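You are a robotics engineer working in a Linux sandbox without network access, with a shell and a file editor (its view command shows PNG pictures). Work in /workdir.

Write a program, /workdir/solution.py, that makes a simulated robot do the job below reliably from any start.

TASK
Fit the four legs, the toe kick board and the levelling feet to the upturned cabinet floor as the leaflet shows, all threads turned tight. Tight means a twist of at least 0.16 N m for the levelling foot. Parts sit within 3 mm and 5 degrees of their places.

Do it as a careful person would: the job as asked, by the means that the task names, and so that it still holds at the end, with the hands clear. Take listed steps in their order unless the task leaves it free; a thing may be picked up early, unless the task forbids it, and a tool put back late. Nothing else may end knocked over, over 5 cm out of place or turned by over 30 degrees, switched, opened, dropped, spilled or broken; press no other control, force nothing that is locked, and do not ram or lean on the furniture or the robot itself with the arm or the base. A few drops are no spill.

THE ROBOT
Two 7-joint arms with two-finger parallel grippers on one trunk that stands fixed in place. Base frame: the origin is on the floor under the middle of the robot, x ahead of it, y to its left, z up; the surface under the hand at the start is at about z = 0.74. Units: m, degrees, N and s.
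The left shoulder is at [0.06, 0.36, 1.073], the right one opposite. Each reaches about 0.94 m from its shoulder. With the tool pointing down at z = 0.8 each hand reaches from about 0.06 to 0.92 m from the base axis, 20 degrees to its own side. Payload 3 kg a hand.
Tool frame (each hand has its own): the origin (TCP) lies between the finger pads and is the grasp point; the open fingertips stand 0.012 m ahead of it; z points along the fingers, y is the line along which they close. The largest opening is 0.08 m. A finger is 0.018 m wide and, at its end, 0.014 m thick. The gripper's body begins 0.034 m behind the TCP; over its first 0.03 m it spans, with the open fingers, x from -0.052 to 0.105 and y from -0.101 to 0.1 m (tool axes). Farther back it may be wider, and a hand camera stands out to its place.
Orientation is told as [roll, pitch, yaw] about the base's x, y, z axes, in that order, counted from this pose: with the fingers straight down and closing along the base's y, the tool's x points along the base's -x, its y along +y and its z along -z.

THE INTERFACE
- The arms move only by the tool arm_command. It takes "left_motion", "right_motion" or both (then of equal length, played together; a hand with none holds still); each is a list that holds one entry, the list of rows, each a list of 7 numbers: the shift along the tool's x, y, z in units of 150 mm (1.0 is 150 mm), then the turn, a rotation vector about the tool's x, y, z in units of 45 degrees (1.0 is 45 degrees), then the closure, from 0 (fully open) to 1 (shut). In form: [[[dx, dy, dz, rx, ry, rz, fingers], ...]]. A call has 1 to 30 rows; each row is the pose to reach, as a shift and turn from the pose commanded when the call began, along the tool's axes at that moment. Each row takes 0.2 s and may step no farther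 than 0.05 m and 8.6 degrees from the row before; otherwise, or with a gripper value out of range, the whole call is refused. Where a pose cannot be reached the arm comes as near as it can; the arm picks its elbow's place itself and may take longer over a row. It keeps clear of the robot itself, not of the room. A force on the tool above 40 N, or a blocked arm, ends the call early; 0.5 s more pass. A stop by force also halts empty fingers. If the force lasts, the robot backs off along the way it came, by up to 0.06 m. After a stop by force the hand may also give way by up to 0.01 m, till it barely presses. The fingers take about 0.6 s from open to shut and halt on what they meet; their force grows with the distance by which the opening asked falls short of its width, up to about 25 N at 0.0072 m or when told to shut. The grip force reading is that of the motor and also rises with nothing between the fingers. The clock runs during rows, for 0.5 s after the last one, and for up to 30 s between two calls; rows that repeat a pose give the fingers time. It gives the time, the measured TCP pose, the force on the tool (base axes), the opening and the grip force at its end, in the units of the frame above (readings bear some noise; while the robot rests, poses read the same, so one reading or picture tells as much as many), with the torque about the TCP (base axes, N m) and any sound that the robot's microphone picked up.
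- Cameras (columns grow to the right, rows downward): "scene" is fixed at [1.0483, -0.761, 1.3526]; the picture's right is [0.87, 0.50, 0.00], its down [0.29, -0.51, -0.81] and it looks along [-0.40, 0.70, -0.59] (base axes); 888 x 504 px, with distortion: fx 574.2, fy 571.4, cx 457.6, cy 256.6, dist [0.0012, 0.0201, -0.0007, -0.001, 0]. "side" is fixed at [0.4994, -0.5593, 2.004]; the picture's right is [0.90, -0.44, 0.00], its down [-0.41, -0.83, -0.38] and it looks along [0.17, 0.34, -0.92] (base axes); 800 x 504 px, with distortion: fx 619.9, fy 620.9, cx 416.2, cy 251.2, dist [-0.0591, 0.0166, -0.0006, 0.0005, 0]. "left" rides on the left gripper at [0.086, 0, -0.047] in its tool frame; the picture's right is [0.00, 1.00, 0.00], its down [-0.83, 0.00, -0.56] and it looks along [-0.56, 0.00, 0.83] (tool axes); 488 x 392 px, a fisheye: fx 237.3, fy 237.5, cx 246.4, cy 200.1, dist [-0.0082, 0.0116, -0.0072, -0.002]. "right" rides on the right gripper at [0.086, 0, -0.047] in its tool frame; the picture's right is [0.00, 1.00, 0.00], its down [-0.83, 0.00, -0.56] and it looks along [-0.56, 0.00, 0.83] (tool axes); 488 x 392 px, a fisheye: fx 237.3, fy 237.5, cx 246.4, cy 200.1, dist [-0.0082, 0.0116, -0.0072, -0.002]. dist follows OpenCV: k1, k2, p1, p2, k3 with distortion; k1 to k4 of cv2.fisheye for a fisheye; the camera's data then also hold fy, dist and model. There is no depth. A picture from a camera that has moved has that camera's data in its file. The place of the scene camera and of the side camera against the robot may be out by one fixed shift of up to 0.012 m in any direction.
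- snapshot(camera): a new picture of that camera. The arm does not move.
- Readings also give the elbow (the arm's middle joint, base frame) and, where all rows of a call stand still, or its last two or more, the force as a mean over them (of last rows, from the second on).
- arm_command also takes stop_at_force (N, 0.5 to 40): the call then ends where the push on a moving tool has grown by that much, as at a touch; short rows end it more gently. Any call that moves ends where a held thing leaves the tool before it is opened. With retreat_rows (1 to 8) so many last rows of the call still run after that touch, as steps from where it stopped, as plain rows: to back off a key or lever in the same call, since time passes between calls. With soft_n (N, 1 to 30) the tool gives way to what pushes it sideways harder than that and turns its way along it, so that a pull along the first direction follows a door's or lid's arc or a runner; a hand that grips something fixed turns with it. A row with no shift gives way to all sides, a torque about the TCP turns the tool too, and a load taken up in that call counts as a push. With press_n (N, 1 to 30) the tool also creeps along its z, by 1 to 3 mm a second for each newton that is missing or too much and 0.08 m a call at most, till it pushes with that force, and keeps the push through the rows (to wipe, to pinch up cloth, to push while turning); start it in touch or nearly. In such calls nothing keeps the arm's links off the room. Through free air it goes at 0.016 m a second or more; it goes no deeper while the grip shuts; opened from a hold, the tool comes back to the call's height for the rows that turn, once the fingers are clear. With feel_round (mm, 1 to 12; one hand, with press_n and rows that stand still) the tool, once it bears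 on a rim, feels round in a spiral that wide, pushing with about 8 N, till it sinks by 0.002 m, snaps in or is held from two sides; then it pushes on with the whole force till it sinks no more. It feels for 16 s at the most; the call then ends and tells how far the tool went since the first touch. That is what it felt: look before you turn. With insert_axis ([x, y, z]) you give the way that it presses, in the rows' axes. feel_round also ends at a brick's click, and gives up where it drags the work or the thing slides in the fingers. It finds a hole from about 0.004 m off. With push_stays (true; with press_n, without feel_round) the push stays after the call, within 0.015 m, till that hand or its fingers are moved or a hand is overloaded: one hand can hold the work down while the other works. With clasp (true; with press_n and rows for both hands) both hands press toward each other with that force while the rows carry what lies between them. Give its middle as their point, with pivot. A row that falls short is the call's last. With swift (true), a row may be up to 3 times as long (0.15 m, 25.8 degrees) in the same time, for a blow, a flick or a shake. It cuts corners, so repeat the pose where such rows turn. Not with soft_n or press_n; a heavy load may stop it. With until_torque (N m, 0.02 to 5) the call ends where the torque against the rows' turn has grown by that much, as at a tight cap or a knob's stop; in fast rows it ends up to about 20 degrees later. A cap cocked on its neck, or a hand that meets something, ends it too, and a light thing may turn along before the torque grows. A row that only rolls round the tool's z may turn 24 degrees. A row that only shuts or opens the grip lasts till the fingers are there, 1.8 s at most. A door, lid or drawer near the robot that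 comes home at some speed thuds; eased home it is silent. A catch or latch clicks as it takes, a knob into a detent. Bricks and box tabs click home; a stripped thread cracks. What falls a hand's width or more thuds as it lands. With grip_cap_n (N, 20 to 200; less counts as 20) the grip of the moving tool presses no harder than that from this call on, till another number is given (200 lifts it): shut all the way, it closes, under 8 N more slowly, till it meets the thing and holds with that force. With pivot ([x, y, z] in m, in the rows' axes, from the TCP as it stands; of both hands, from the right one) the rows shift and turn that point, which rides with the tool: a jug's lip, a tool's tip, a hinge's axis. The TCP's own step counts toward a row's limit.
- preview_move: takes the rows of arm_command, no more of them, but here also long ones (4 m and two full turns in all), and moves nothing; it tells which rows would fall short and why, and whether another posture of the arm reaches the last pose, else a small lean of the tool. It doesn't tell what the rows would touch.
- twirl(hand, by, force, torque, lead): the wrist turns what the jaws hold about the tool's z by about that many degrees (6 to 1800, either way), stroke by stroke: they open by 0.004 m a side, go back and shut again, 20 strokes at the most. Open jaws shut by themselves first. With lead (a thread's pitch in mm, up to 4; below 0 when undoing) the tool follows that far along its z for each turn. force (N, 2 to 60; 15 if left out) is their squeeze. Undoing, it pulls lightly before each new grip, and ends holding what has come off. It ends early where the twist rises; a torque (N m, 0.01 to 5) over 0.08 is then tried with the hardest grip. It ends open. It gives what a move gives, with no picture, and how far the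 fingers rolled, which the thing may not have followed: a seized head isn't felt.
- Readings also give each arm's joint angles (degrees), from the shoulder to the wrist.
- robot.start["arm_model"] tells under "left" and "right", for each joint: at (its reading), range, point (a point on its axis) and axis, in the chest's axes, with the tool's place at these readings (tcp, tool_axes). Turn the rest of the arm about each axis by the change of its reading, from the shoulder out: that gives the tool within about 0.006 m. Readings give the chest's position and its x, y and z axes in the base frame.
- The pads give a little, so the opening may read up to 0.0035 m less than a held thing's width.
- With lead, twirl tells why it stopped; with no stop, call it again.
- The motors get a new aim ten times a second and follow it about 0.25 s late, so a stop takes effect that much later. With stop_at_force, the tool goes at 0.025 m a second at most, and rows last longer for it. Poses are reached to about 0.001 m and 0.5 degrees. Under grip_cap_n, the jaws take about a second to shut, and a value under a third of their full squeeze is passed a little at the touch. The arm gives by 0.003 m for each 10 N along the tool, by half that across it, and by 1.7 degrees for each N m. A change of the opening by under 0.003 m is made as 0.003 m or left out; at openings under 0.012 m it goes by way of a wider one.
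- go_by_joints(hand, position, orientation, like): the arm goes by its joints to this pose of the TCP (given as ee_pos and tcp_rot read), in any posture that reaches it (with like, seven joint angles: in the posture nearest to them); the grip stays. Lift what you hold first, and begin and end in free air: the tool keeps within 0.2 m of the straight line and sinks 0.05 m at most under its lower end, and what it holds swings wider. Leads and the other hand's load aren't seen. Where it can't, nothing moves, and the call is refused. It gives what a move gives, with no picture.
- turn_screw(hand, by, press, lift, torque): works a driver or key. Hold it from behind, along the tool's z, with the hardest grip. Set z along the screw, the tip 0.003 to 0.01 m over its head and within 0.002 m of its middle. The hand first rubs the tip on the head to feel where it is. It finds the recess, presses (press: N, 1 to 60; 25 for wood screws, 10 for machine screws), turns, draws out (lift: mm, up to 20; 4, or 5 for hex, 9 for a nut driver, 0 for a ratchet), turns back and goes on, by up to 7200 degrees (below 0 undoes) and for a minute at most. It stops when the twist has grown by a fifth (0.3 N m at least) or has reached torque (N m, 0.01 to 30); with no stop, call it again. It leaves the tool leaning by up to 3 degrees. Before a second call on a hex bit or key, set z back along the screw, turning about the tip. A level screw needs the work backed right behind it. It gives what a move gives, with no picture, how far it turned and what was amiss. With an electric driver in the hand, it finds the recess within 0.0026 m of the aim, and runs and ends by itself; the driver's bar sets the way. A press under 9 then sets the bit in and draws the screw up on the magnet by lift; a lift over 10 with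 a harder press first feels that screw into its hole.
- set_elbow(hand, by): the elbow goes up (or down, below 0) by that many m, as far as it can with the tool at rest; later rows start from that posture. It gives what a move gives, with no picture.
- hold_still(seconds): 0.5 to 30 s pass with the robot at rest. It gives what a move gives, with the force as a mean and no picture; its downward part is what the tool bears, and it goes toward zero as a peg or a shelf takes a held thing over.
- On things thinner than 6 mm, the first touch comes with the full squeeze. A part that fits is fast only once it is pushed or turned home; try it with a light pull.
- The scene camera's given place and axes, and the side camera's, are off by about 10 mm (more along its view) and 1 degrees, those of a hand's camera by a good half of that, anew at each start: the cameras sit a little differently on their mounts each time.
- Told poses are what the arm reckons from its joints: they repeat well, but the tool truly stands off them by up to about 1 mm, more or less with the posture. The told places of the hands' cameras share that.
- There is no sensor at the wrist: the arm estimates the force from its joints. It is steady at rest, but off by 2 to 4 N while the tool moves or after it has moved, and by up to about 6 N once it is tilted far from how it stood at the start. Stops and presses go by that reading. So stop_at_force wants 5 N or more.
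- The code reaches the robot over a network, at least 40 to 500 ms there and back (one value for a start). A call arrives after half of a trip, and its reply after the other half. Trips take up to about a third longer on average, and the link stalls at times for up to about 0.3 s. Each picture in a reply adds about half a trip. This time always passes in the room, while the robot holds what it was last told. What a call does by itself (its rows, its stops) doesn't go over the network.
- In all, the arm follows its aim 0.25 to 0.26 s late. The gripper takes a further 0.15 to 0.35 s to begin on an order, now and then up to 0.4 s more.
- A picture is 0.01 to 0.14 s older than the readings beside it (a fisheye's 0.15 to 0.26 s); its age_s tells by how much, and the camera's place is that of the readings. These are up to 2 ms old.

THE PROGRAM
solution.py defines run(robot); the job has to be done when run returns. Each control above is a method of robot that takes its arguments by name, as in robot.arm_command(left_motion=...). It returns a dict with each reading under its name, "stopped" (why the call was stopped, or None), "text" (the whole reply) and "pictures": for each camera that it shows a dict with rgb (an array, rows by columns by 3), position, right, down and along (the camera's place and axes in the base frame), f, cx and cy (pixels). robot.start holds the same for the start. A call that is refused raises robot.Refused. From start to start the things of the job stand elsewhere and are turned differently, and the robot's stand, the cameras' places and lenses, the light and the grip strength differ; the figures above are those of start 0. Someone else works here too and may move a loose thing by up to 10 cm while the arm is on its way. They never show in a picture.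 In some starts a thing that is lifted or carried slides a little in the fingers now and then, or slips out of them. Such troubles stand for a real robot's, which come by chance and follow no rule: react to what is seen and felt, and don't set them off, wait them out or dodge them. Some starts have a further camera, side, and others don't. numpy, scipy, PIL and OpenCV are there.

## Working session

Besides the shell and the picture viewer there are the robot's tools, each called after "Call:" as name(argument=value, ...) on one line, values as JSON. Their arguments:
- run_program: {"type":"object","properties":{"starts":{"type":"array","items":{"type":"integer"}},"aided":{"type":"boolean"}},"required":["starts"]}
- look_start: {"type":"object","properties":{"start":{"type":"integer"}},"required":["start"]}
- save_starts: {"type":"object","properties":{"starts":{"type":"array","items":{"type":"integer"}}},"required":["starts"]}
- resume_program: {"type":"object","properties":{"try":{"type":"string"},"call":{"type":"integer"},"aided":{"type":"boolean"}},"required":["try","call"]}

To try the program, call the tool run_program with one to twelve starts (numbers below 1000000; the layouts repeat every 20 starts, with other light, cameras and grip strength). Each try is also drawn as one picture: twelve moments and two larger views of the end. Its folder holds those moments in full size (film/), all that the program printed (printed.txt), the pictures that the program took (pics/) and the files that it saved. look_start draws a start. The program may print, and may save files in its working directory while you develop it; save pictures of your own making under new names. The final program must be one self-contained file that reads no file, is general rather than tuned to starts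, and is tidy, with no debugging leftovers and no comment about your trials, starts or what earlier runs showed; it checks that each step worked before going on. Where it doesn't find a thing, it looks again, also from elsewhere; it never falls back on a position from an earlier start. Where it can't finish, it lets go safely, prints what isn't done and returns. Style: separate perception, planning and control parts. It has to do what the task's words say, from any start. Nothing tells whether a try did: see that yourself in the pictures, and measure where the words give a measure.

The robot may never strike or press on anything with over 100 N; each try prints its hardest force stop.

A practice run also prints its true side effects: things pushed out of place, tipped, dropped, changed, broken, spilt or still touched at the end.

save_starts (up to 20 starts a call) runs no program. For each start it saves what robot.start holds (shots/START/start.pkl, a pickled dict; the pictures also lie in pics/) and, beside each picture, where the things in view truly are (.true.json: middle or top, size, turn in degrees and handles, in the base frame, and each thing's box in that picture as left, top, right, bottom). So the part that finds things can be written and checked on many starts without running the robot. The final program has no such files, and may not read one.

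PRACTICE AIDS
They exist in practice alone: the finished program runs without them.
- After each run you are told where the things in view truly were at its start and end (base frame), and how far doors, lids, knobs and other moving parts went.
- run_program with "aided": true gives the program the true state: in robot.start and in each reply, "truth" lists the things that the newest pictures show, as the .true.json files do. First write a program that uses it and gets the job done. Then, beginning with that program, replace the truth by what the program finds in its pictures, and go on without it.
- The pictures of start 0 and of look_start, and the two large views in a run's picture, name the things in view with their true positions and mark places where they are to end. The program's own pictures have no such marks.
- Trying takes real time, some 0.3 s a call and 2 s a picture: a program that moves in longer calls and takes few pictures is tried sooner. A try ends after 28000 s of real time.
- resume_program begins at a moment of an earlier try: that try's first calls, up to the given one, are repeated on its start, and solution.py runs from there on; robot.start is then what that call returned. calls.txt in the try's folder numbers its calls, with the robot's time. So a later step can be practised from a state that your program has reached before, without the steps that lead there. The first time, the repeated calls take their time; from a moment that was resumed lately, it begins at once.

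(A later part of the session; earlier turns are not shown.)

```bash
cd /workdir && cat src/p3_planning.py
```

```text
# =============================================================================================
# Planning
# =============================================================================================

WRIST_BACK, WRIST_OFFSET, WRIST_RADIUS, ARM_LENGTH = 0.207, 0.088, 0.1, 0.719
MOST_TILT, MOST_ROLL, LEAST_SPARE, HOVER = 66, 148, 0.004, 0.055
LANE = 0.7  # how far ahead a part is both well in from the table's edge and well within reach
HAND_POINTS = surface_points(HAND_SOLIDS, 0.06)
FINGER_POINTS = surface_points(finger_solids(0.05), 0.06)


def tool_at(position, heading=0.0, tilt=0.0):
    """A tool pose whose fingers point down and, by the tilt, toward the heading."""
    return upright(position, heading) @ turn(Y, -tilt) @ TOOL_DOWN


class Reach:
    """Where an arm can take its tool.  The methods take one pose or many."""

    def __init__(self, shoulder):
        self.shoulder, self.side = shoulder, np.sign(shoulder[1])
        self.rest = tool_at(shoulder + (0.44, 0.09 * self.side, -0.02))

    def _inward(self, tools):
        """The direction across the tool in which the wrist stands off toward the shoulder."""
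        along, back = tools[..., :3, 2], self.shoulder - tools[..., :3, 3]
        return unit(back - along * np.sum(back * along, axis=-1, keepdims=True))

    def wrist(self, tools):
        return tools[..., :3, 3] - WRIST_BACK * tools[..., :3, 2] + WRIST_OFFSET * self._inward(tools)

    def spare(self, tools):
        """By how much the arm could stretch farther."""
        return ARM_LENGTH - np.linalg.norm(self.wrist(tools) - self.shoulder, axis=-1)

    def roll(self, tools):
        """How far the last joint is from the middle of its range."""
        inward = self._inward(tools)
        sine, cosine = (np.sum(inward * tools[..., :3, axis], axis=-1) for axis in (1, 0))
        return wrap(np.degrees(np.arctan2(sine, cosine)) + 45 * self.side)

    def heading(self, position):
        return np.degrees(np.arctan2(position[1] - self.shoulder[1], position[0] - self.shoulder[0]))

    def strain(self, tools):
        """How awkward tool poses are; inf where they are out of reach or meet the table."""
        tilt, spare, roll = angle_between(tools[..., :3, 2], -Z), self.spare(tools), self.roll(tools)
        lowest = [(tools[..., 2, :3] @ points.T).min(axis=-1) + tools[..., 2, 3] - TABLE_Z
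                  for points in (FINGER_POINTS, HAND_POINTS)]
        possible = ((tilt < MOST_TILT) & (spare > LEAST_SPARE) & (np.abs(roll) < MOST_ROLL)
                    & (lowest[0] > 0.001) & (lowest[1] > 0.005)
                    & (self.wrist(tools)[..., 2] > TABLE_Z + WRIST_RADIUS))
        cost = ((tilt / 25) ** 2 + ((roll - 45 * self.side) / 200) ** 2
                + np.maximum(np.abs(roll) - 130, 0) / 12 + np.maximum(0.018 - spare, 0) / 0.02)
        return np.where(possible, cost, np.inf)

    def between(self, start, goal, count=40):
        """Poses on the straight way between two, turning the way round that the last joint allows."""
        poses = []
        for share in np.linspace(0, 1, count):
            along = unit((1 - share) * start[:3, 2] + share * goal[:3, 2])
            pose = shift((1 - share) * start[:3, 3] + share * goal[:3, 3])
            across = unit(np.cross(along, -X))
            pose[:3, :3] = np.column_stack([np.cross(across, along), across, along])
            roll = (1 - share) * self.roll(start) + share * self.roll(goal)
            poses.append(pose @ turn(Z, self.roll(pose) - roll))
        return np.array(poses)

    def vantages(self, centre):
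        """Tool poses from which the camera sees a spot on the table from several sides."""
        poses = []
        for turned, tilt, height in ((80, 0, 0.93), (0, 0, 0.99), (0, 28, 0.95), (-95, 0, 0.93)):
            facing = upright([*centre[:2], height], self.heading(centre) + turned * self.side)
            pose = facing @ tool_at((-0.05 - 0.004 * tilt, 0, 0), 0, tilt)
            while self.spare(pose) < 0.02:
                pose[:2, 3] += 0.01 * unit(self.shoulder - pose[:3, 3])[:2]
            poses.append(pose)
        return poses


# ---- Keeping clear of things

class Obstacles:
    """Points on the surfaces of some things."""

    def __init__(self, things):
        self.points = np.vstack([np.zeros((0, 3))] + [transform(thing.pose, SURFACES[thing.kind])
                                                      for thing in things])

    def gap(self, solids, pose, most=0.1):
        """The distance to some solids at a pose, up to a limit."""
        low = np.min([solid.centre - solid.half for solid in solids], axis=0) - most
        high = np.max([solid.centre + solid.half for solid in solids], axis=0) + most
        points = transform(invert(pose), self.points)
        points = points[np.all((points > low) & (points < high), axis=1)]
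        return min(signed_distance(solid, points).min(initial=most) for solid in solids)

    def admit(self, reach, tool, opening, margin=0.0007):
        """Whether the fingers, the hand and the wrist have room."""
        wide = margin + 0.005
        return (self.gap(finger_solids(opening), tool, margin) >= margin and self.gap(HAND_SOLIDS, tool, wide) >= wide
                and np.linalg.norm(self.points - reach.wrist(tool), axis=1).min(initial=1) > WRIST_RADIUS + margin)

    def admit_from_above(self, reach, tool, opening):
        """Whether they have room all the way down to a pose."""
        return all(self.admit(reach, raised(tool, rise), opening) for rise in np.linspace(0, HOVER, 5))


def clear_over(base, tool):
    """A tool pose, raised as far as it takes for the fingertips not to catch on a thing as they shut."""
    return raised(tool, max(0.003 - gap_to([base], transform(tool, FINGER_POINTS)), 0))


def route(reach, start, goal, opening, obstacles, load=None):
    """Waypoints from above a start to above a goal, no higher than it takes to pass over everything.

    A load that could roll away is kept low all along, and well in from the table's edge.
    """
    def passable(tool):
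        if not obstacles.admit(reach, tool, opening, 0.012):
            return False
        if load is None:
            return True
        hanging = raised(tool @ invert(start) @ load.pose, -0.015)
        return (obstacles.gap(load.solids, hanging, 0.012) >= 0.012
                and transform(hanging, SURFACES[load.kind])[:, 2].min() > TABLE_Z + 0.012)

    crossing, lowest = reach.between(start, goal), min(start[2, 3], goal[2, 3])
    rolls = load is not None and load.solids[0].round
    if rolls:
        bent, from_ends = crossing.copy(), np.abs(crossing[:, 1, 3:] - crossing[[0, -1], 1, 3]).min(axis=1)
        bent[:, 0, 3] += np.minimum(from_ends / 0.05, 1) * (LANE - bent[:, 0, 3])
        if reach.spare(bent).min() > LEAST_SPARE:
            crossing = bent
    for height in np.arange(lowest, 1.05, 0.01):
        crossing[:, 2, 3] = np.maximum(crossing[:, 2, 3], height)
        if all(map(passable, crossing[::2])):
            break
    if rolls:
        for tool in crossing:
            while tool[2, 3] > lowest and passable(raised(tool, -0.01)) and reach.strain(raised(tool, -0.03)) < np.inf:
                tool[2, 3] -= 0.01
        crossing[:, 2, 3] = maximum_filter1d(crossing[:, 2, 3], 5)
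    return list(crossing)


# ---- Grasps, as tool poses in the frame of the part

# The approach is where the fingers shut; the hold is where the tool then is against the part.
Grasp = namedtuple("Grasp", "approach hold opening cost")
TILTS = [*range(-40, 41, 5), *range(-140, -45, 10), *range(50, 141, 10)]
FINGER_ROOM = 0.024


def round_grasps(point, width, backs, cost=0.0, headings=range(0, 360, 15), tilts=TILTS):
    """Grasps across a round body from all sides; backs tells what it costs to stay back by so much."""
    return [Grasp(pose, pose, min(width + FINGER_ROOM, FULL_OPENING), cost + extra)
            for heading in headings for tilt in tilts for tool in [tool_at(point, heading, tilt)]
            for back, extra in backs.items() for pose in [tool @ shift(0, 0, -back)]]


def plate_grasps():
    """Grasps on the board's long edges.  Taken askew, the plate turns flat to the pads as they shut."""
    grasps = []
    for over, x, heading, tilt, askew in itertools.product((0, 180), (0, -0.025, 0.025, -0.05, 0.05), (0, 180),
                                                           (0, -15, -30), range(-54, 55, 9)):
        hold = turn(Y, over) @ tool_at((x, 0, BOARD_HEIGHT / 2 - 0.022 - 0.00015 * tilt), heading, tilt)
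        approach = hold @ shift(0, 0, -0.004 * bool(askew)) @ turn(X, askew)
        grasps.append(Grasp(approach, hold, 0.04 + abs(askew) * 0.0007, abs(x) * 40 + abs(askew) / 9))
    return grasps


GRASPS = {
    "leg": [grasp for below, cost in ((0.025, 0), (0.012, 0.7), (0.04, 0.7)) for grasp in round_grasps(
        (0, 0, LEG_HEIGHT - below), 2 * LEG_RADIUS, {0: 0, 0.003: 0.2, 0.006: 0.5, 0.01: 1.5}, cost)],
    "foot": (round_grasps((0, 0, FOOT_THICKNESS / 2), 2 * FOOT_RADIUS, {0: 0, 0.007: 0.1, 0.0095: 0.3, 0.012: 1})
             + round_grasps((0, 0, -0.017), 2 * STUD_RADIUS, {0: 0}, 1, tilts=range(-150, 151, 5))),
    "board": plate_grasps(),
}
BODY_POINTS = {"leg": [(0, 0, 0.036), (0, 0, 0.018), (0, 0, 0.055)], "foot": [(0, 0, 0.002)],
               "board": [(x, -RING_OFFSET, np.mean(RING_Z)) for x in (-0.105, 0.105)]}
# A grasp on a ring is good enough for turning the board over on the table.
TABLE_GRASPS = {**GRASPS, "board": GRASPS["board"] + [
    grasp for ring in BODY_POINTS["board"]
    for grasp in round_grasps(ring, 2 * RING_RADIUS, {0: 0, 0.004: 0.5}, 4, (-90, 90), range(-140, 141, 5))]}


def rough_grasps(part):
    """Grasps from above, however a part lies: good only for getting it out of a corner."""
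    return [Grasp(pose, pose, FULL_OPENING, grasp.cost)
            for point in transform(part.pose, BODY_POINTS[part.kind])
            for grasp in round_grasps(point, 0, {0: 0, 0.004: 0.3, 0.008: 1}, tilts=range(-30, 31, 15))
            for pose in [invert(part.pose) @ grasp.approach]
            if part.kind == "foot" or abs(pose[2, 1]) < 0.65]


def floor_grasps(scene):
    """Grasps by which to draw the floor along: on each socket, or on the topmost part in it."""
    grasps = []
    for x, y in SOCKETS:
        point, width = (x, y, 0.02), SOCKET_WIDTH
        for part in scene.riders(scene.floor):
            seat = transform(invert(scene.floor.pose), part.pose[:3, 3])
            if part.kind != "board" and np.hypot(seat[0] - x, seat[1] - y) < 0.02:
                rise, radius = (LEG_HEIGHT - 0.03, LEG_RADIUS) if part.kind == "leg" else (FOOT_THICKNESS, FOOT_RADIUS)
                point, width = seat + rise * Z, 2 * radius
        grasps += round_grasps(point, width, {0: 0}, 20 * point[2] + 2 * y, QUARTER_TURNS, (0, -15, 15))
    return grasps


# ---- Choosing what goes where

class Move(namedtuple("Move", "cost arm part grasp place yaw")):
    """A part taken by a grasp and put in a place.  Start and end are the tool's poses."""

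    @property
    def start(self):
        return self.part.pose @ self.grasp.approach

    @property
    def end(self):
        return self.place.pose(self.yaw) @ self.grasp.hold


Drag = namedtuple("Drag", "arm part start end")
CRADLE_OPENING, HANDY_DISTANCE = 0.016, 0.68
TWISTS = (0, 5, -5, 10, -10)  # degrees by which a spigot that jams is tried

# How a part may be laid on the table: by how much it is tipped over when it is let go, how high
# above the table that is, and by how much it is tipped over when it has settled.
RESTS = {"leg": [(90, 0, 90)], "foot": [(56, 0, 56), (76, 0.008, 56), (80, 0.02, 56)],
         "board": [(30, 0, 36), (5, 0, 36), (-90, 0, -90), (-145, 0, -90)]}
SPINS = {"leg": range(0, 360, 15), "foot": range(0, 360, 15), "board": (0,)}


def on_table(kind, pose):
    """The pose in which a part touches the table, straight over or under another pose."""
    return raised(pose, TABLE_Z - transform(pose, SURFACES[kind])[:, 2].min())


class Planner:
    """Chooses arms, grasps and places from what is believed about the scene."""

    def __init__(self, scene, arms):
        self.scene, self.arms = scene, arms
        self.failed_tools, self.openings = [], {}

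    def _distrust(self, tools):
        """What it costs to try again tool poses like those that did not work; twice is enough."""
        failures = sum((np.linalg.norm(tools[..., :3, 3] - failed[:3, 3], axis=-1) < 0.015)
                       & (np.sum(tools[..., :3, :3] * failed[:3, :3], axis=(-2, -1)) > 2.88)
                       for failed in self.failed_tools)
        return np.where(failures < 2, 3.0 * failures, np.inf)

    def _within_reach(self, part, pose, places, arms, grasps):
        """The moves of a part from a pose (None: it is in the hand) to the places, the easiest first."""
        approaches, holds, _, costs = (np.array(column) for column in zip(*grasps))
        picks = dict.fromkeys(arms, costs)
        if pose is not None:
            tools = pose @ approaches
            picks = {arm: costs + arm.reach.strain(tools) + self._distrust(tools) for arm in arms}
        targets = [(arm, place, yaw) for arm in arms for place in places for yaw in place.yaws]
        table = np.full((len(targets), len(grasps)), np.inf)
        for row, (arm, place, yaw) in zip(table, targets):
            usable = np.isfinite(picks[arm])
            tools = place.pose(yaw) @ holds[usable]
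            row[usable] = picks[arm][usable] + arm.reach.strain(tools) + self._distrust(tools)
        possible = np.flatnonzero(np.isfinite(table))
        for index in possible[np.argsort(table.flat[possible])]:
            arm, place, yaw = targets[index // len(grasps)]
            yield Move(table.flat[index], arm, part, grasps[index % len(grasps)], place, yaw)

    def _opening(self, arm, tool, widest, obstacles):
        """How far the fingers can be open on their way down to a pose; None if there is no room."""
        key = arm, tool.tobytes()
        if key not in self.openings:
            self.openings[key] = next((opening for opening in (widest, widest - FINGER_ROOM / 2)
                                       if obstacles.admit_from_above(arm.reach, tool, opening)), None)
        return self.openings[key]

    def moves(self, part, places, pose=None, grasps=None):
        """The moves of a part to the places for which there is also room, the easiest first.

        They begin where the part is, be that in a hand, or else at a given pose.
        """
        holders = [arm for arm in self.arms if arm.load is part and pose is None]
        if holders:
            grasps = [Grasp(arm.hold, arm.hold, min(arm.opening + FINGER_ROOM, FULL_OPENING), 0) for arm in holders]
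        pose = part.pose if pose is None else pose
        riders = self.scene.riders(part)
        others = self.scene.known(part, *riders)
        before, after = Obstacles(others + riders + [part.at(pose)]), Obstacles(others)
        trials = 0
        for move in self._within_reach(part, None if holders else pose, places, holders or self.arms,
                                       grasps or GRASPS[part.kind]):
            arm, grasp = move.arm, move.grasp
            opening = grasp.opening if holders else self._opening(arm, pose @ grasp.approach, grasp.opening, before)
            if opening:
                if after.admit_from_above(arm.reach, move.end, grasp.opening):
                    yield move._replace(grasp=grasp._replace(opening=opening))
                trials += 1
                if trials > 600:
                    return

    def next_moves(self, parts):
        """Moves that bring one of the parts to a place in the work or nearer to that, the best first.

        Parts that lie about come first.  Parts and places are paired so that no part is left with a
        place that no arm can take it to.
        """
        def least_cost(part, place):
            moves = self._within_reach(part, part.pose, [place], self.arms, GRASPS[part.kind])
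            return next((move.cost for move in moves), 100)

        self.openings.clear()
        parts = sorted(parts, key=lambda part: (part.place is not None, part.pose[0, 3]))
        places = self.scene.open_goals(parts[0].kind)
        rows, columns = linear_sum_assignment([[least_cost(part, place) for place in places] for part in parts])
        paired = {parts[row]: [places[column]] for row, column in zip(rows, columns)}
        group = [part for part in parts if part.place is None] or parts
        for part in group:
            yield from itertools.islice(self.moves(part, paired.get(part, places)), 4)
        for part in group:
            yield from itertools.islice(self.moves(part, places), 4)
        for part in group:
            yield from self.detours(part, places)
        for part in group:
            if all(arm.load is not part for arm in self.arms):
                yield from self.drags(part)
                yield from self.clearings(part)

    def detours(self, part, goals):
        """Moves that put a part in a stand or on the table so that it can be taken better from there."""
        stands = self.scene.free(self.scene.stands[part.kind])
        if part.place is None:
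            yield from itertools.islice(self.moves(part, stands), 4)
        rests = [(Place(None, raised(on_table(part.kind, spot @ turn(X, tipped)), height), SPINS[part.kind]),
                  on_table(part.kind, spot @ turn(X, settled)))
                 for tipped, height, settled in RESTS[part.kind] for spot in self.free_spots(part, turn(X, settled))]
        for further in range(1 + (part.kind == "board")):
            yield from self.layings(part, None, rests, goals + stands, further)
        grasps = rough_grasps(part)
        for place in self.places_aside(part):
            yield from itertools.islice(self.moves(part, [place], grasps=grasps), 2)

    def layings(self, part, pose, rests, places, further):
        """Moves onto the table from which a part gets to one of the places by so many further layings.

        Each rest is a place in which to let go and the pose in which the part then settles.
        """
        for release, settled in rests:
            moves = list(itertools.islice(self.moves(part, [release], pose, TABLE_GRASPS[part.kind]), 2))
            if moves and any(self.layings(part, settled, rests[::3], places, further - 1) if further
                             else self.moves(part, places, settled)):
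                yield from moves

    def clearings(self, part):
        """Moves that take the nearest other parts out of the work again, to make room around a part."""
        for other in sorted(self.scene.removable(), key=lambda other: distance(other.pose, part.pose)):
            if distance(other.pose, part.pose) < 0.3:
                yield from itertools.islice(self.moves(other, self.scene.free(self.scene.stands[other.kind])), 4)

    def free_spots(self, part, attitude):
        """Level poses on which a part, tipped as given, would lie clear of all else; the handiest first."""
        room, points, spots = self.scene.room_for(part), table_points(0.02).reshape(-1, 3), []
        for heading in range(0, 360, 30):
            footprint = transform(turn(Z, heading) @ attitude, SURFACES[part.kind][::5])
            least = value_under(room, points[:, None] + footprint).min(axis=1)
            merit = np.where(least > 0.025, 4 * np.minimum(least, 0.07), -np.inf)
            merit -= np.abs(points[:, 0] - HANDY_DISTANCE) + np.linalg.norm(points - part.pose[:3, 3], axis=1) / 2
            for _ in range(4):
                best = merit.argmax()
                if np.isfinite(merit[best]):
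                    spots.append((merit[best], upright(points[best], heading)))
                merit[np.linalg.norm(points - points[best], axis=1) < 0.1] = -np.inf
        return [spot for _, spot in sorted(spots, key=lambda spot: -spot[0])]

    def places_aside(self, part):
        """Places on the table for a part that stays tipped as it is."""
        attitude = shift(-part.pose[:3, 3]) @ part.pose
        return [Place(None, on_table(part.kind, spot @ attitude)) for spot in self.free_spots(part, attitude)]

    def drags(self, part):
        """Ways to draw a part into the open with the fingertips pressed on top of it, the best first."""
        surface = transform(part.pose, surface_points(part.solids[:1], 0.004))
        top = surface[surface[:, 2] > surface[:, 2].max() - 0.002].mean(axis=0)
        obstacles, walls = Obstacles(self.scene.known(part)), Obstacles(self.scene.known(part))
        walls.points = walls.points[walls.points[:, 2] > surface[:, 2].min() + 0.004]
        ways = {}
        for direction, length in itertools.product(range(0, 360, 30), (0.05, 0.03)):
            way = length * turn(Z, direction)[:3, 0]
            gaps = [walls.gap(part.solids, shift(share * way) @ part.pose) for share in (0, 0.25, 0.5, 1)]
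            if min(gaps) > min(gaps[0], 0) - 0.001 and self.scene.is_over_table(surface + way):
                ways[gaps[-1] - abs(top[0] + way[0] - HANDY_DISTANCE) / 2] = way
        for merit in sorted(ways, reverse=True):
            options = []
            for arm, heading, tilt in itertools.product(self.arms, range(0, 360, 15), (0, 20, -20, -35, -50)):
                start = tool_at(top + FINGERTIP * Z, heading, tilt)
                tools = np.array([shift(share * ways[merit]) @ start for share in (0, 0.5, 1)])
                cost = arm.reach.strain(tools).max() + self._distrust(start) + abs(start[:3, 1] @ part.pose[:3, 2])
                if cost < np.inf and all(obstacles.admit_from_above(arm.reach, tool, CRADLE_OPENING) for tool in tools):
                    options.append((cost, Drag(arm, part, start, tools[-1])))
            yield from (drag for _, drag in sorted(options, key=lambda option: option[0])[:2])

    def twists(self, move):
        """The turns in which to try a part in its place, as far as the hand has room for them."""
        obstacles = Obstacles(self.scene.known(move.part))
        gaps = {twist: obstacles.gap(HAND_SOLIDS, move.place.pose(move.yaw + twist) @ move.grasp.hold, 0.018)
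                for twist in (TWISTS if move.part.kind == "leg" else (0,))}
        return [twist for twist, gap in gaps.items() if gap > gaps[0] - 0.003]

    def socket_spare(self, floor_pose):
        """By how much the arms could stretch farther when working straight down at the farthest socket."""
        tools = np.array([tool_at(transform(floor_pose, (x, y, LEG_HEIGHT + 0.05))) for x, y in SOCKETS])
        return np.max([arm.reach.spare(tools) for arm in self.arms], axis=0).min()

    def is_handy(self, working_pose):
        """Whether the floor lies near enough to its working place."""
        pose = self.scene.floor.pose
        return (self.socket_spare(pose) > 0.025 and distance(pose, working_pose) < 0.025
                and abs(wrap(yaw_of(pose) - yaw_of(working_pose))) < 7)

    def working_place(self):
        """The nearest place for the floor, square to the robot, with all sockets in reach and room around it."""
        floor, obstacles = self.scene.floor, Obstacles(self.scene.known(self.scene.floor))
        steps = sorted(itertools.product(np.arange(-0.25, 0.25, 0.005), repeat=2), key=lambda step: np.hypot(*step))
        for room in (0.075, 0.05, 0.02):
            for step in steps:
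                pose = upright(floor.pose[:3, 3] + (*step, 0), -90)
                if self.socket_spare(pose) > 0.05 and obstacles.gap(floor.solids[:1], pose) > room:
                    return Place(None, pose)
        return None
```

```bash
cd /workdir && cat src/p5_job.py
```

```text
# =============================================================================================
# The job
# =============================================================================================

TIGHTENING_TORQUE, HOLD_DOWN_FORCE, STROKE, MOST_STROKES, TIP_OPENING = 0.3, 12, 240, 8, 0.036
MOST_STEPS = 90
SEARCH_SPOTS = [(0.72, -0.2), (0.72, 0.1), (0.72, -0.5), (0.72, 0.35), (0.88, -0.3), (0.88, 0.2), (0.7, -0.7)]


class CannotGoOn(Exception):
    """The job cannot be finished."""


class Job:
    """The leaflet's steps: the legs, the board, the feet."""

    def __init__(self, robot):
        self.arms = [Arm(robot, "right"), Arm(robot, "left")]
        self.scene = Scene()
        self.planner = Planner(self.scene, self.arms)
        self.working_place, self.redone = None, Counter()
        self.screwed, self.tight, self.passed = set(), set(), set()

    def do(self):
        """Takes one step after the other, each chosen from how things stand after the last."""
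        for _ in range(MOST_STEPS):
            try:
                if not self.step():
                    return
            except Mishap as mishap:
                print("Trying again:", mishap)
        raise CannotGoOn("too much went wrong")

    def step(self):
        """Does what is to be done next.  Returns False when there is nothing left."""
        scene = self.scene
        for arm in self.arms:
            self.free(arm)
        if self.working_place is None:
            self.survey()
        if scene.board.lost:
            self.passed.clear()  # its fall may have knocked a leg askew
        while scene.lost:
            self.find(min(scene.lost, key=scene.things.index))
        if any(foot.place is None for foot in self.screwed):
            raise CannotGoOn("a leg has fallen out with its foot screwed in")
        for kind, parts in scene.stages.items():
            if any(part.place is None for part in parts):
                self.move_one_of(scene.loose(kind))
                return True
        for kind, parts in scene.stages.items():
            slack = [part for part in parts if kind == "foot" and part not in self.tight]
            if (scene.loose(kind) or slack) and not self.planner.is_handy(self.working_place.pose()):
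                self.draw_floor()
            elif scene.loose(kind):
                self.move_one_of(scene.loose(kind))
            elif slack:
                self.tighten(slack[0])
            elif not self.passed >= set(parts):
                self.inspect(parts)
            else:
                continue
            return True
        return False

    def move_one_of(self, parts):
        move = self.first_possible(self.planner.next_moves(parts))
        self.passed -= {move.part, *parts}
        self.tight -= {move.part, *parts}
        if isinstance(move, Drag):
            self.drag(move)
        else:
            self.carry(move)

    def stand_clear(self):
        """Leaves both hands empty and away from the work."""
        for _ in range(3):
            try:
                for arm in self.arms:
                    self.free(arm)
                self.make_way()
                return
            except Mishap as mishap:
                print("While drawing back:", mishap)

    def left_to_do(self):
        """In words, what has not been done."""
        counts = Counter(part.kind for parts in self.scene.stages.values() for part in parts
                         if part.lost or part not in self.passed)
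        return ", ".join(f"{count} x {kind}" for kind, count in counts.items())

    # ---- Getting about

    def travel(self, arm, goal):
        """Takes an arm to a pose over whatever is in the way, the other arm being out of its way."""
        self.make_way(arm)
        self.pass_over(arm, goal)

    def pass_over(self, arm, goal):
        obstacles, opening = Obstacles(self.scene.known(arm.load)), arm.coming_opening()
        if not obstacles.admit(arm.reach, goal, opening):
            raise Mishap(f"there is no room where the {arm.name} hand was to go")
        crossing = route(arm.reach, arm.pose, goal, opening, obstacles, arm.load)
        step = NEAR_STEP if arm.load else FREE_STEP
        arm.follow([(crossing[:1], NEAR_STEP), (crossing, step), ([goal], NEAR_STEP)])

    def make_way(self, arm=None):
        for other in self.arms:
            if other is not arm and distance(other.pose, other.reach.rest) > 0.02:
                self.pass_over(other, other.reach.rest)

    def nearest_arm(self, position):
        return max(self.arms, key=lambda arm: arm.reach.spare(tool_at([*position[:2], 0.9])))

    def first_possible(self, moves):
        """The first of some moves whose poses the arm says that it reaches."""
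        for move in moves:
            arm = move.arm
            self.make_way(arm)
            stops = [arm.pose, raised(move.start, HOVER), move.start, raised(move.end, HOVER), move.end]
            if arm.can_follow([pose for a, b in zip(stops, stops[1:]) for pose in arm.reach.between(a, b, 6)[1:]]):
                return move
            self.planner.failed_tools.append(move.start)
        raise CannotGoOn("a part lies where no hand can take it")

    # ---- Looking

    def look(self, arm):
        self.scene.views.append(arm.look())
        return self.scene.views[-1]

    def look_around(self, spot, arm=None):
        arm, views = arm or self.nearest_arm(spot), []
        arm.aim_opening(FULL_OPENING)
        for pose in arm.reach.vantages(spot):
            self.travel(arm, pose)
            views.append(self.look(arm))
        return views

    def survey(self):
        """Finds out how each camera sits on its hand, and where everything is."""
        scene = self.scene
        views = [view for arm in self.arms for view in self.calibrate(arm)]
        for thing in (scene.rack, scene.board):
            scene.search(views, thing)
            thing.lose()
        views = self.find(scene.rack)
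        scene.take_stock(views, scene.legs)
        scene.take_stock(views, scene.feet)
        views = self.find(scene.board)
        if not scene.search(views, scene.holder, [standing("holder", scene.board.pose)]):
            self.find(scene.holder)
        scene.note_place(scene.board)
        self.working_place = self.planner.working_place()
        if self.working_place is None:
            raise CannotGoOn("there is no room for the cabinet floor within reach")

    def calibrate(self, arm):
        floor = self.scene.floor
        for spot in ([] if floor.pose is None else [floor.pose[:2, 3]]) + SEARCH_SPOTS:
            views = self.look_around(spot, arm)
            if self.scene.search(views, floor, camera=arm.camera):
                return views
        raise CannotGoOn("the cabinet floor is not to be seen")

    def find(self, thing):
        """Looks for a thing where it was last, then all over the table.  Returns the views that show it."""
        scene, spots = self.scene, list(SEARCH_SPOTS)
        guesses = [place.pose() for place in scene.free_places(thing.kind)]
        if thing.pose is not None:
            last = thing.pose[:2, 3]
            spots = [last] + sorted(spots, key=lambda spot: np.linalg.norm(spot - last))
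            guesses.append(thing.pose)
        for spot in spots:
            views = self.look_around(spot)
            for other in (scene.floor, scene.rack):
                if other in scene.known(thing):
                    scene.refit(views, other, CLEARLY_SEEN)
            if not scene.search(views, thing, guesses):
                continue
            if np.linalg.norm(thing.pose[:2, 3] - spot) > 0.08:
                views = self.look_around(thing.pose[:2, 3])
                if not scene.search(views, thing, [thing.pose]):
                    thing.lose()
                    continue
            scene.note_place(thing)
            return views
        raise CannotGoOn(f"a {thing.kind} is not to be found")

    def confirm(self, view, thing):
        """Corrects the poses of a thing and of what it sits on.  What isn't there counts as lost."""
        for checked in dict.fromkeys([thing.root, thing]):
            if self.scene.is_missing(view, checked):
                place = checked.place
                checked.lose()
                if place and place.base:
                    self.confirm(view, place.base)
                raise Mishap(f"the {checked.kind} is not where it was")

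    def inspect(self, parts):
        """Looks at some parts from several sides.  What doesn't sit true is to be done again."""
        scene = self.scene
        views = self.look_around(scene.floor.pose[:2, 3])
        if not scene.refit(views, scene.floor):
            scene.floor.lose()
            return
        for part in parts:
            if not scene.refit(views, part):
                part.lose()
            elif scene.misfit(part) < 0.7 + 0.15 * self.redone[part]:
                self.passed.add(part)
            else:
                self.redone[part] += 1
                self.tight.discard(part)
                if part.kind != "foot":
                    part.place = None

    # ---- Taking and letting go

    def grasp(self, move):
        """Hovers over a thing, looks where it is now, goes down around it and shuts the fingers.

        Returns the hold: where the tool then is against the thing.
        """
        arm, part, approach = move.arm, move.part, move.grasp.approach
        arm.aim_opening(move.grasp.opening)
        self.travel(arm, raised(part.pose @ approach, HOVER))
        for _ in range(3):
            before = part.pose
            self.confirm(self.look(arm), part)
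            goal = clear_over(part.place.base, part.pose @ approach) if part.place else part.pose @ approach
            arm.go(raised(goal, HOVER))
            if distance(before, part.pose) < 0.005:
                break
        arm.at_work = True
        step = FEELING_STEP if part.place or part is self.scene.floor else CREEPING_STEP
        there = any(arm.feel_toward([goal], force, step) for force in (10, 12)) or distance(arm.pose, goal) < 0.006
        hold = invert(part.pose) @ arm.pose if approach is move.grasp.hold else move.grasp.hold
        if not (there and arm.shut()):
            self.planner.failed_tools.append(goal)
            part.lose()
            raise Mishap(f"the fingers did not get round the {part.kind}")
        return hold

    def let_go(self, arm):
        """Opens the fingers and draws back."""
        arm.release(min(arm.opening + FINGER_ROOM, FULL_OPENING))
        arm.go(raised(arm.pose, HOVER))
        arm.at_work = False

    def free(self, arm):
        """After a mishap: gets rid of what a hand still holds in the best way that works, and draws back."""
        for way in (self.put_back, self.put_aside, self.set_down):
            try:
                if arm.load:
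                    way(arm)
            except Mishap as mishap:
                print("Trying another way:", mishap)
        if arm.at_work:
            self.let_go(arm)

    def put_back(self, arm):
        self.check_hold(arm, self.look(arm))
        self.put(self.planner.moves(arm.load, self.scene.free(self.scene.stands[arm.load.kind])))

    def put_aside(self, arm):
        self.put(self.planner.moves(arm.load, self.planner.places_aside(arm.load)))

    def set_down(self, arm, height=TABLE_Z + FINGERTIP):
        """Lowers a held part till it rests on something or the tool is at a height, and lets go."""
        arm.load.lose()
        goal = raised(arm.pose, height - arm.pose[2, 3])
        if not arm.feel_toward([goal], 8, CREEPING_STEP):
            arm.feel_toward([goal], 6, CREEPING_STEP)
        self.let_go(arm)

    # ---- The floor

    def draw_floor(self):
        """Draws the floor to where the hands can work straight down at all four sockets."""
        floor = self.scene.floor
        move = self.first_possible(self.planner.moves(floor, [self.working_place], grasps=floor_grasps(self.scene)))
        arm, hold = move.arm, self.grasp(move)
        arm.feel_toward([pose @ hold for pose in spaced([floor.pose, move.place.pose()], 0.01)], 25)
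        self.scene.move(floor, arm.pose @ invert(hold))
        self.let_go(arm)
        self.confirm(self.look(arm), floor)

    # ---- Carrying a part to its place

    def carry(self, move):
        arm, part = move.arm, move.part
        astray = part.place is None
        depth = 0.02 if astray else part.place.depth
        arm.take(part, self.grasp(move))
        arm.go(raised(arm.pose, depth + 0.015), SLOW_STEP)
        if not move.place.base:
            self.lay_down(move)
            return
        view = self.look(arm)
        if part.kind == "board" and astray:
            self.scene.refit_way_up(view, part)
        self.check_hold(arm, view, spigot=True)
        self.put(itertools.chain(self.planner.moves(part, [move.place]), self.planner.next_moves([part])))

    def put(self, moves):
        """Puts down a held part by the first of some moves."""
        move = next(moves, None)
        if move is None:
            raise Mishap("there is no way to put the part down as it is held")
        try:
            (self.insert if move.place.base else self.lay_down)(move)
        except Mishap:
            if move.arm.load:
                self.planner.failed_tools.append(move.end)
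            raise

    def lay_down(self, move):
        goal = move.place.pose(move.yaw) @ move.arm.hold
        self.travel(move.arm, raised(goal, 0.035))
        self.set_down(move.arm, goal[2, 3] - 0.001)

    def drag(self, drag):
        """Draws a part out of a corner with the fingertips pressed on top of it."""
        arm = drag.arm
        arm.aim_opening(CRADLE_OPENING)
        self.planner.failed_tools.append(drag.start)
        self.travel(arm, raised(drag.start, 0.03))
        drag.part.lose()
        arm.at_work = True
        arm.feel_toward([raised(drag.start, -0.005)], 8, CREEPING_STEP)
        arm.press_toward(shift(drag.end[:3, 3] - drag.start[:3, 3]) @ arm.pose, 7)
        arm.go(raised(arm.pose, HOVER))
        arm.at_work = False

    def check_hold(self, arm, view, spigot=False):
        """Sees how the part lies in the fingers now."""
        part = arm.load
        if not self.scene.refit_held(view, part):
            arm.wait(0.5)
            raise Mishap(f"the {part.kind} does not lie in the fingers as it should")
        if spigot and part.kind == "leg":
            self.scene.refit_spigot([view], part, WELL_SEEN)
        arm.hold = invert(part.pose) @ arm.pose

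    def insert(self, move):
        """Lines a held part up over its place by sight, pushes it home and lets go."""
        arm, part, place = move.arm, move.part, move.place

        def above(height, twist=0, veers=0):
            return raised(place.pose(move.yaw + twist), height) @ np.linalg.matrix_power(place.veer, veers) @ arm.hold

        def line_up(height):
            view = self.look(arm)
            self.check_hold(arm, view)
            self.confirm(view, place.base.root)
            if place.base.place:
                self.scene.refit([view], place.base, CLEARLY_SEEN)
            arm.go(above(height))

        def height():
            return part.pose[2, 3] - place.pose()[2, 3]

        def push(goal):
            return arm.feel_toward([goal], 10) or arm.feel_toward([goal], 14)

        self.travel(arm, above(place.depth + 0.03))
        line_up(place.depth + 0.006)
        for attempt in range(4):
            line_up(place.depth + 0.003)
            for twist in self.planner.twists(move):
                if twist:
                    arm.go(above(height() + 0.003, twist), SLOW_STEP)
                push(above(0.007, twist))
                if height() < 0.009:
                    break
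            if attempt and height() > place.depth - 0.003:
                arm.feel_for_hole(12)
            if height() < place.depth - 0.003:
                push(above(0.007, twist, 1 + attempt // 2))
                push(above(-0.002, twist, 1 + attempt // 2))
            self.check_hold(arm, self.look(arm))
            if height() < 0.0012 + 0.001 * attempt:
                break
            arm.go(above(place.depth + 0.006), SLOW_STEP)
        else:
            place.base.root.lose()
            raise Mishap(f"the {part.kind} would not go in")
        if part.kind == "board":
            arm.feel_toward([above(height() + 0.001)], 10)
        part.place = place
        self.let_go(arm)
        self.confirm(self.look(arm), part)

    # ---- Tightening

    def tighten(self, foot):
        """Screws a foot in stroke by stroke and, once it sinks no more, feels whether it is tight."""
        arm = self.nearest_arm(foot.pose[:3, 3])
        self.look_down_at(arm, foot)
        self.travel(arm, self.wound_back(arm, foot, 0.03))
        arm.at_work = True
        for _ in range(MOST_STROKES):
            if self.stroke(arm, foot) > 0.7 * THREAD_PITCH * STROKE / 360:
                self.screwed.add(foot)
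            elif self.is_tight(arm, foot):
                self.tight.add(foot)
                break
        arm.go(raised(arm.pose, 0.03))
        arm.at_work = False
        self.look_down_at(arm, foot)

    def over_foot(self, foot, height):
        """The point on the axis of a foot's socket at a height over the foot."""
        return np.append(self.scene.true_seat(foot)[:2, 3], foot.pose[2, 3] + FOOT_THICKNESS + height)

    def wound_back(self, arm, foot, height):
        """The tool pose over a foot from which the wrist has a whole stroke ahead of it."""
        tool = tool_at(self.over_foot(foot, height))
        return tool @ turn(Z, arm.reach.roll(tool) - STROKE / 2)

    def look_down_at(self, arm, foot):
        position = self.over_foot(foot, 0.04)
        arm.aim_opening(2 * FOOT_RADIUS + FINGER_ROOM)
        self.travel(arm, tool_at(position, arm.reach.heading(position)))
        self.confirm(self.look(arm), foot)

    def stroke(self, arm, foot):
        """Turns a foot with the fingertips pressed on top, which keeps the loose leg down in its socket.

        Returns how far the foot sank.
        """
        def height_by_touch():
            return arm.pose[2, 3] - FINGERTIP - FOOT_THICKNESS

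        arm.aim_opening(TIP_OPENING)
        arm.go(self.wound_back(arm, foot, FINGERTIP + 0.008))
        arm.press(HOLD_DOWN_FORCE)
        before = height_by_touch()
        if abs(before - foot.pose[2, 3]) > 0.006:
            foot.lose()
            raise Mishap("the fingertips did not come down on the foot")
        arm.roll(STROKE, press_n=HOLD_DOWN_FORCE)
        foot.pose = raised(foot.pose, height_by_touch() - foot.pose[2, 3])
        arm.go(raised(arm.pose, 0.014))
        arm.roll(-STROKE)
        return before - foot.pose[2, 3]

    def is_tight(self, arm, foot):
        """Takes a foot by its rim and turns it till the twist rises.  Returns whether it did."""
        arm.aim_opening(2 * FOOT_RADIUS + FINGER_ROOM)
        arm.go(self.wound_back(arm, foot, FINGERTIP + 0.008))
        if not any(arm.feel_toward([self.wound_back(arm, foot, 0)], force) for force in (10, 12)):
            raise Mishap("the fingers did not get round the foot")
        met = arm.meets_twist(TIGHTENING_TORQUE)
        arm.go(self.wound_back(arm, foot, FINGERTIP + 0.008))
        return met


def run(robot):
    job = Job(robot)
    try:
        job.do()
    except CannotGoOn as reason:
        print(f"Not done, since {reason}: {job.left_to_do()}")
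    job.stand_clear()
```

```bash
cd /workdir && cat src/p4_control.py && cat src/p1_model.py
```

```text
# =============================================================================================
# Control
# =============================================================================================

SHIFT_UNIT, TURN_UNIT, ROWS_A_CALL, TURN_A_ROW, ROLL_A_ROW = 0.15, 45.0, 22, 7.5, 20
LIGHT_GRIP, FULL_GRIP = 20, 200
# How far the tool goes in a row.
LONGEST_STEP, FREE_STEP, NEAR_STEP, FEELING_STEP, SLOW_STEP, CREEPING_STEP = 0.045, 0.035, 0.02, 0.01, 0.008, 0.002


class Mishap(Exception):
    """A step went wrong in a way that another look and another try may mend."""


def spaced(waypoints, step):
    """Evenly spaced poses along waypoints, from after the first to the last."""
    turns = [rotation_between(a, b) for a, b in zip(waypoints, waypoints[1:])]
    efforts = np.cumsum([0] + [max(distance(a, b) / step, np.linalg.norm(turned) / TURN_A_ROW, 1e-6)
                               for a, b, turned in zip(waypoints, waypoints[1:], turns)])
    poses = []
    for index in np.interp(np.linspace(0, efforts[-1], int(efforts[-1]) + 2)[1:], efforts, range(len(efforts))):
        k = min(int(index), len(turns) - 1)
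        share = index - k
        pose = waypoints[k] @ turn(turns[k], share * np.linalg.norm(turns[k]))
        pose[:3, 3] += share * (waypoints[k + 1][:3, 3] - waypoints[k][:3, 3])
        poses.append(pose)
    return poses


class Arm:
    """One arm with its gripper and its camera, and the part that it holds."""

    def __init__(self, robot, name):
        self.robot, self.name = robot, name
        self.reach = Reach(np.add(robot.start["chest position"], robot.start["arm_model"][name]["point"][0]))
        self.closure, self.load, self.hold, self.at_work = 0.0, None, None, False
        self._read(robot.start)
        self.camera = HandCamera(robot.start["pictures"][name], self.pose)

    def _read(self, reply):
        self.pose = shift(reply[self.name + "_ee_pos"])
        self.pose[:3, :3] = Rotation.from_euler("xyz", reply[self.name + "_tcp_rot"], degrees=True).as_matrix()
        self.pose = self.pose @ TOOL_DOWN
        self.opening, self.stopped = reply[self.name + "_gripper_width"], reply.get("stopped") or ""
        if self.load:
            self.load.pose = self.pose @ invert(self.hold)
            if "left the tool" in self.stopped or self.opening < 0.004:
                part, self.load = self.load, None
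                part.lose()
                raise Mishap(f"the {part.kind} left the fingers")

    def _motion(self, poses):
        rows = [[*transform(invert(self.pose), pose[:3, 3]) / SHIFT_UNIT,
                 *rotation_between(self.pose, pose) / TURN_UNIT, self.closure] for pose in poses]
        return {self.name + "_motion": [np.array(rows).tolist()]}

    def _call(self, control, **arguments):
        try:
            self._read(control(**arguments))
        except self.robot.Refused as refusal:
            raise Mishap(f"a call for the {self.name} arm was refused: {refusal}") from refusal

    def _command(self, poses, **options):
        """Goes along poses, by more rows to the first of them if the last call fell short."""
        poses = [*spaced([self.pose, poses[0]], LONGEST_STEP), *poses[1:]]
        self._call(self.robot.arm_command, **self._motion(poses), **options)

    def can_follow(self, waypoints):
        try:
            return "short" not in self.robot.preview_move(**self._motion(waypoints))["text"]
        except self.robot.Refused:
            return False

    def follow(self, stretches):
        """Goes through free air along stretches, each some waypoints and a step, and comes to rest."""
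        poses = [self.pose]
        for waypoints, step in stretches:
            poses += spaced([poses[-1], *waypoints], step)
        poses = poses[1:] + poses[-1:] * 3
        for part in np.array_split(poses, -(-len(poses) // ROWS_A_CALL)):
            self._command(part)
            if self.stopped:
                self.at_work = True
                raise Mishap(f"the {self.name} arm was stopped: {self.stopped}")

    def go(self, goal, step=NEAR_STEP):
        self.follow([([goal], step)])

    def feel_toward(self, waypoints, force, step=FEELING_STEP):
        """Goes slowly along waypoints till the push grows by a force.  Returns whether it got there."""
        poses = spaced([self.pose, *waypoints], step)
        for part in np.array_split(poses + poses[-1:], -(-len(poses) // ROWS_A_CALL)):
            self._command(part, stop_at_force=force)
            if self.stopped:
                return False
        return True

    def feel_for_hole(self, force):
        """Presses the held part down on a rim and feels round for the hole."""
        self._command([self.pose] * 3, press_n=force, feel_round=4, insert_axis=list(-self.pose[2, :3]))

    def press(self, force):
        """Creeps along the fingers till they press with a force."""
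        self._command([self.pose] * 4, press_n=force)

    def press_toward(self, goal, force):
        """Goes slowly to a pose while it keeps pressing down with a force."""
        self._command(spaced([self.pose, goal], 0.004), press_n=force, insert_axis=list(-self.pose[2, :3]))

    def wait(self, seconds):
        self._call(self.robot.hold_still, seconds=seconds)

    def aim_opening(self, width):
        """Sets the opening that the fingers go to with the next motion."""
        self.closure = float(np.clip(1 - width / FULL_OPENING, 0, 1))

    def coming_opening(self):
        """The opening that the fingers will have on the next motion."""
        return self.opening if self.load else (1 - self.closure) * FULL_OPENING

    def shut(self, **options):
        """Shuts the fingers.  Returns whether something is between them."""
        self.aim_opening(0)
        self._command([self.pose], **options)
        return self.opening > 0.006

    def take(self, part, hold):
        self.load, self.hold, part.place = part, hold, None

    def release(self, width=FULL_OPENING):
        self.load = None
        self.aim_opening(width)
        self._command([self.pose], grip_cap_n=FULL_GRIP)

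    def roll(self, degrees, step=ROLL_A_ROW, **options):
        """Turns the tool about its own axis; above 0 is the way that screws in."""
        angles = np.linspace(0, degrees, int(np.ceil(abs(degrees) / step)) + 1)[1:]
        rows = [[0, 0, 0, 0, 0, float(angle) / TURN_UNIT, self.closure] for angle in angles]
        self._call(self.robot.arm_command, **{self.name + "_motion": [rows]}, **options)
        if self.stopped and "torque" not in self.stopped:
            raise Mishap(f"the {self.name} arm was stopped: {self.stopped}")

    def meets_twist(self, torque):
        """Grips lightly, turns slowly and lets go.  Returns whether the twist rose by a torque."""
        width = self.opening
        if not self.shut(grip_cap_n=LIGHT_GRIP):
            raise Mishap("there was nothing between the fingers to turn")
        self.roll(60, step=3, until_torque=torque)
        met = bool(self.stopped)
        self.release(width)
        return met

    def look(self):
        view = View(self.camera, self.robot.snapshot(camera=self.name)["pictures"][self.name], self.opening)
        self.pose = view.told_tool
        if self.load:
            self.load.pose = self.pose @ invert(self.hold)
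        return view
"""Fits four legs, the toe kick board and four levelling feet to an upturned cabinet floor.

The file has five parts: the shapes of the things, perception (hand cameras), planning (grasps
and paths), control (the arms) and the job itself.  Units are metres, degrees and newtons; a
pose is a 4 x 4 matrix in the base frame.
"""
import itertools
from collections import Counter, deque, namedtuple

import cv2
import numpy as np
from scipy.ndimage import maximum_filter1d
from scipy.optimize import linear_sum_assignment
from scipy.spatial.transform import Rotation

# =============================================================================================
# Geometry and the shapes of the things
# =============================================================================================

X, Y, Z = np.eye(3)


def unit(v):
    return v / np.maximum(np.linalg.norm(v, axis=-1, keepdims=True), 1e-12)


def wrap(degrees, period=360.0):
    return (degrees + period / 2) % period - period / 2


def angle_between(a, b):
    return np.degrees(np.arccos(np.clip(np.sum(unit(a) * unit(b), axis=-1), -1, 1)))


def turn(axis, degrees):
    """The pose that turns about an axis through the origin."""
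    pose = np.eye(4)
    pose[:3, :3] = Rotation.from_rotvec(np.radians(degrees) * unit(np.asarray(axis, float))).as_matrix()
    return pose


def shift(*vector):
    pose = np.eye(4)
    pose[:3, 3] = np.ravel(vector)
    return pose


def upright(position, yaw=0.0):
    return shift(position) @ turn(Z, yaw)


def raised(pose, metres):
    return shift(0, 0, metres) @ pose


def yaw_of(pose):
    return np.degrees(np.arctan2(pose[1, 0] - pose[0, 1], pose[0, 0] + pose[1, 1]))


def tilt_of(pose):
    return angle_between(pose[:3, 2], Z)


def transform(pose, points):
    return np.asarray(points) @ pose[:3, :3].T + pose[:3, 3]


def invert(pose):
    inverse = np.eye(4)
    inverse[:3, :3] = pose[:3, :3].T
    inverse[:3, 3] = -pose[:3, :3].T @ pose[:3, 3]
    return inverse


def distance(a, b):
    return np.linalg.norm(a[:3, 3] - b[:3, 3])


def rotation_between(a, b):
    """The turn from pose a to pose b, as a rotation vector in degrees along a's axes."""
    return Rotation.from_matrix(a[:3, :3].T @ b[:3, :3]).as_rotvec(degrees=True)


# A solid is a box or an upright cylinder in its thing's frame.
Solid = namedtuple("Solid", "round centre half colour")


def box(colour, x, y, z):
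    low, high = np.sort([x, y, z], axis=1).T
    return Solid(False, (low + high) / 2, (high - low) / 2, colour)


def cylinder(colour, radius, z, at=(0.0, 0.0)):
    return Solid(True, np.array([*at, np.mean(z)]), np.array([radius, radius, (z[1] - z[0]) / 2]), colour)


def span(middle, width):
    return middle - width / 2, middle + width / 2


TABLE_Z = 0.74
FLOOR_THICKNESS, SOCKET_HEIGHT, SOCKET_WIDTH = 0.018, 0.022, 0.036
SOCKETS = [(0.105, 0.075), (-0.105, 0.075), (0.105, -0.075), (-0.105, -0.075)]
LEG_RADIUS, LEG_HEIGHT, SPIGOT_LENGTH = 0.0169, 0.073, 0.017
FOOT_RADIUS, FOOT_THICKNESS, STUD_RADIUS, STUD_LENGTH = 0.025, 0.013, 0.0103, 0.024
THREAD_LENGTH, THREAD_PITCH = 0.012, 0.004
BOARD_HEIGHT = 0.092
RING_OFFSET, RING_RADIUS, RING_Z = 0.040, 0.0214, (-0.006, 0.010)
RACK_HEIGHT, HOLDER_HEIGHT, HOLDER_SEAT = 0.030, 0.032, 0.008
RACK_HOLES = list(itertools.product((-0.105, -0.035, 0.035, 0.105), (-0.035, 0.035)))
SKIN = 0.0002

# Origins: the floor's and the rack's at the middle of the top face, a leg's at its shoulder,
# a foot's under its disc, the board's in the middle of its plate, the holder's on the table.
# An opening is a dark skin on the face that it is in.
SHAPES = {
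    "floor": [box("wood", span(0, 0.3034), span(0, 0.259), (-FLOOR_THICKNESS, 0))] + [
        solid for x, y in SOCKETS for solid in (
            cylinder("black", 0.034, (0, 0.0033), (x, y)),
            box("black", span(x, SOCKET_WIDTH), span(y, SOCKET_WIDTH), (0, 0.0205)),
            box("hollow", span(x, 0.0227), span(y, 0.0227), span(0.0205, SKIN)))],
    "rack": [box("oak", span(0, 0.28), span(0, 0.14), (-RACK_HEIGHT, 0))] + [
        cylinder("hole", 0.012, span(0, SKIN), at) for at in RACK_HOLES],
    "holder": [box("oak", span(x, 0.04), (0.007 * side, 0.0395 * side), (0, HOLDER_HEIGHT))
               for x in (-0.06, 0.06) for side in (-1, 1)],
    "leg": [cylinder("black", LEG_RADIUS, (0, LEG_HEIGHT)),
            box("black", span(0, 0.0208), span(0, 0.0208), (-SPIGOT_LENGTH, 0)),
            cylinder("hollow", 0.0109, span(LEG_HEIGHT, SKIN))],
    "foot": [cylinder("grey", FOOT_RADIUS, (0.0013, FOOT_THICKNESS)),
             cylinder("grey", STUD_RADIUS, (-0.0215, 0.0013))],
    "board": [box("wood", span(0, 0.3037), span(0, 0.0117), span(0, 0.0914))] + [
        solid for x in (-0.105, 0.105) for solid in (
            cylinder("black", RING_RADIUS, RING_Z, (x, -RING_OFFSET)),
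            box("black", span(x, 0.017), (-0.021, -0.006), RING_Z),
            box("black", span(x, 0.039), (-0.009, -0.006), span(np.mean(RING_Z), 0.029)))],
}
# Swung out about its upper edge, the board gets its lower edge past the flanges of the sockets.
BOARD_VEER = shift(0, 0, BOARD_HEIGHT / 2) @ turn(X, 1.5) @ shift(0, 0, -BOARD_HEIGHT / 2)
STANDING_HEIGHT = {"floor": TABLE_Z + FLOOR_THICKNESS, "rack": TABLE_Z + RACK_HEIGHT, "holder": TABLE_Z}
LYING_TILT = {"leg": 90, "foot": 56}

FULL_OPENING, FINGERTIP = 0.08, 0.012
TOOL_DOWN = turn(Y, 180)


def finger_solids(opening):
    """The fingers in the tool frame."""
    return [solid for side in (-1, 1) for solid in (
        box("gripper", span(0, 0.018), (side * opening / 2, side * (opening / 2 + 0.014)), (-0.012, FINGERTIP)),
        box("gripper", span(0, 0.022), (side * (opening / 2 + 0.002), side * (opening / 2 + 0.026)),
            (-0.036, -0.008)))]


HAND_SOLIDS = [box("gripper", span(0, 0.04), span(0, 0.204), (-0.06, -0.034)),
               box("gripper", span(0, 0.064), span(0, 0.204), (-0.11, -0.055)),
               box("gripper", (0.03, 0.105), span(0, 0.05), (-0.09, -0.034)),
               cylinder("gripper", 0.052, (-0.26, -0.06))]


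class Thing:
    """A rigid thing, the pose that it is believed to have and the place that it sits in.

    A thing that is lost keeps the pose that it had last, if any.
    """

    def __init__(self, kind, pose=None, solids=None, place=None):
        self.kind, self.pose, self.solids, self.place = kind, pose, solids or SHAPES[kind], place
        self.lost = pose is None

    def at(self, pose, place=None):
        return Thing(self.kind, pose, self.solids, place)

    def lose(self):
        self.lost, self.place = True, None

    @property
    def root(self):
        """The thing on the table that this one sits on, directly or not; else itself."""
        return self.place.base.root if self.place and self.place.base else self


class Place:
    """A seat for a part on some thing (None: the table).

    The part fits it at each of the yaws, and sinks by the depth from the first touch to the seat.
    The veer is a small change of its pose on the last of that way.
    """

    def __init__(self, base, offset, yaws=(0,), depth=0.0, veer=np.eye(4)):
        self.base, self.offset, self.yaws, self.depth, self.veer = base, offset, yaws, depth, veer

    def pose(self, yaw=0.0):
        return (self.base.pose if self.base else np.eye(4)) @ self.offset @ turn(Z, yaw)


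def signed_distance(solid, points):
    """The distance from points, given in its thing's frame, to a solid; below 0 inside."""
    local = points - solid.centre
    if solid.round:
        gap = np.stack([np.hypot(local[..., 0], local[..., 1]) - solid.half[0],
                        np.abs(local[..., 2]) - solid.half[2]], axis=-1)
    else:
        gap = np.abs(local) - solid.half
    return np.linalg.norm(np.maximum(gap, 0), axis=-1) + np.minimum(gap.max(axis=-1), 0)


def surface_points(solids, spacing):
    """Points spread over the surfaces of some solids."""
    points = []
    for solid in solids:
        steps = [np.linspace(-1, 1, max(2, int(np.ceil(2 * h / spacing)) + 1)) for h in solid.half]
        grid = np.array(list(itertools.product(*steps)))
        grid = grid[np.abs(grid).max(axis=1) == 1]
        if solid.round:
            grid[:, :2] = unit(grid[:, :2]) * np.abs(grid[:, :2]).max(axis=1, keepdims=True)
        points.append(solid.centre + grid * solid.half)
    return np.vstack(points)


SURFACES = {kind: surface_points([solid for solid in solids if solid.half.min() > SKIN], 0.008)
            for kind, solids in SHAPES.items()}


def gap_to(things, points):
    """The distance from the nearest of some points to the table or to one of the things."""
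    return min([points[:, 2].min() - TABLE_Z] + [signed_distance(solid, transform(invert(thing.pose), points)).min()
                                                 for thing in things for solid in thing.solids])
```

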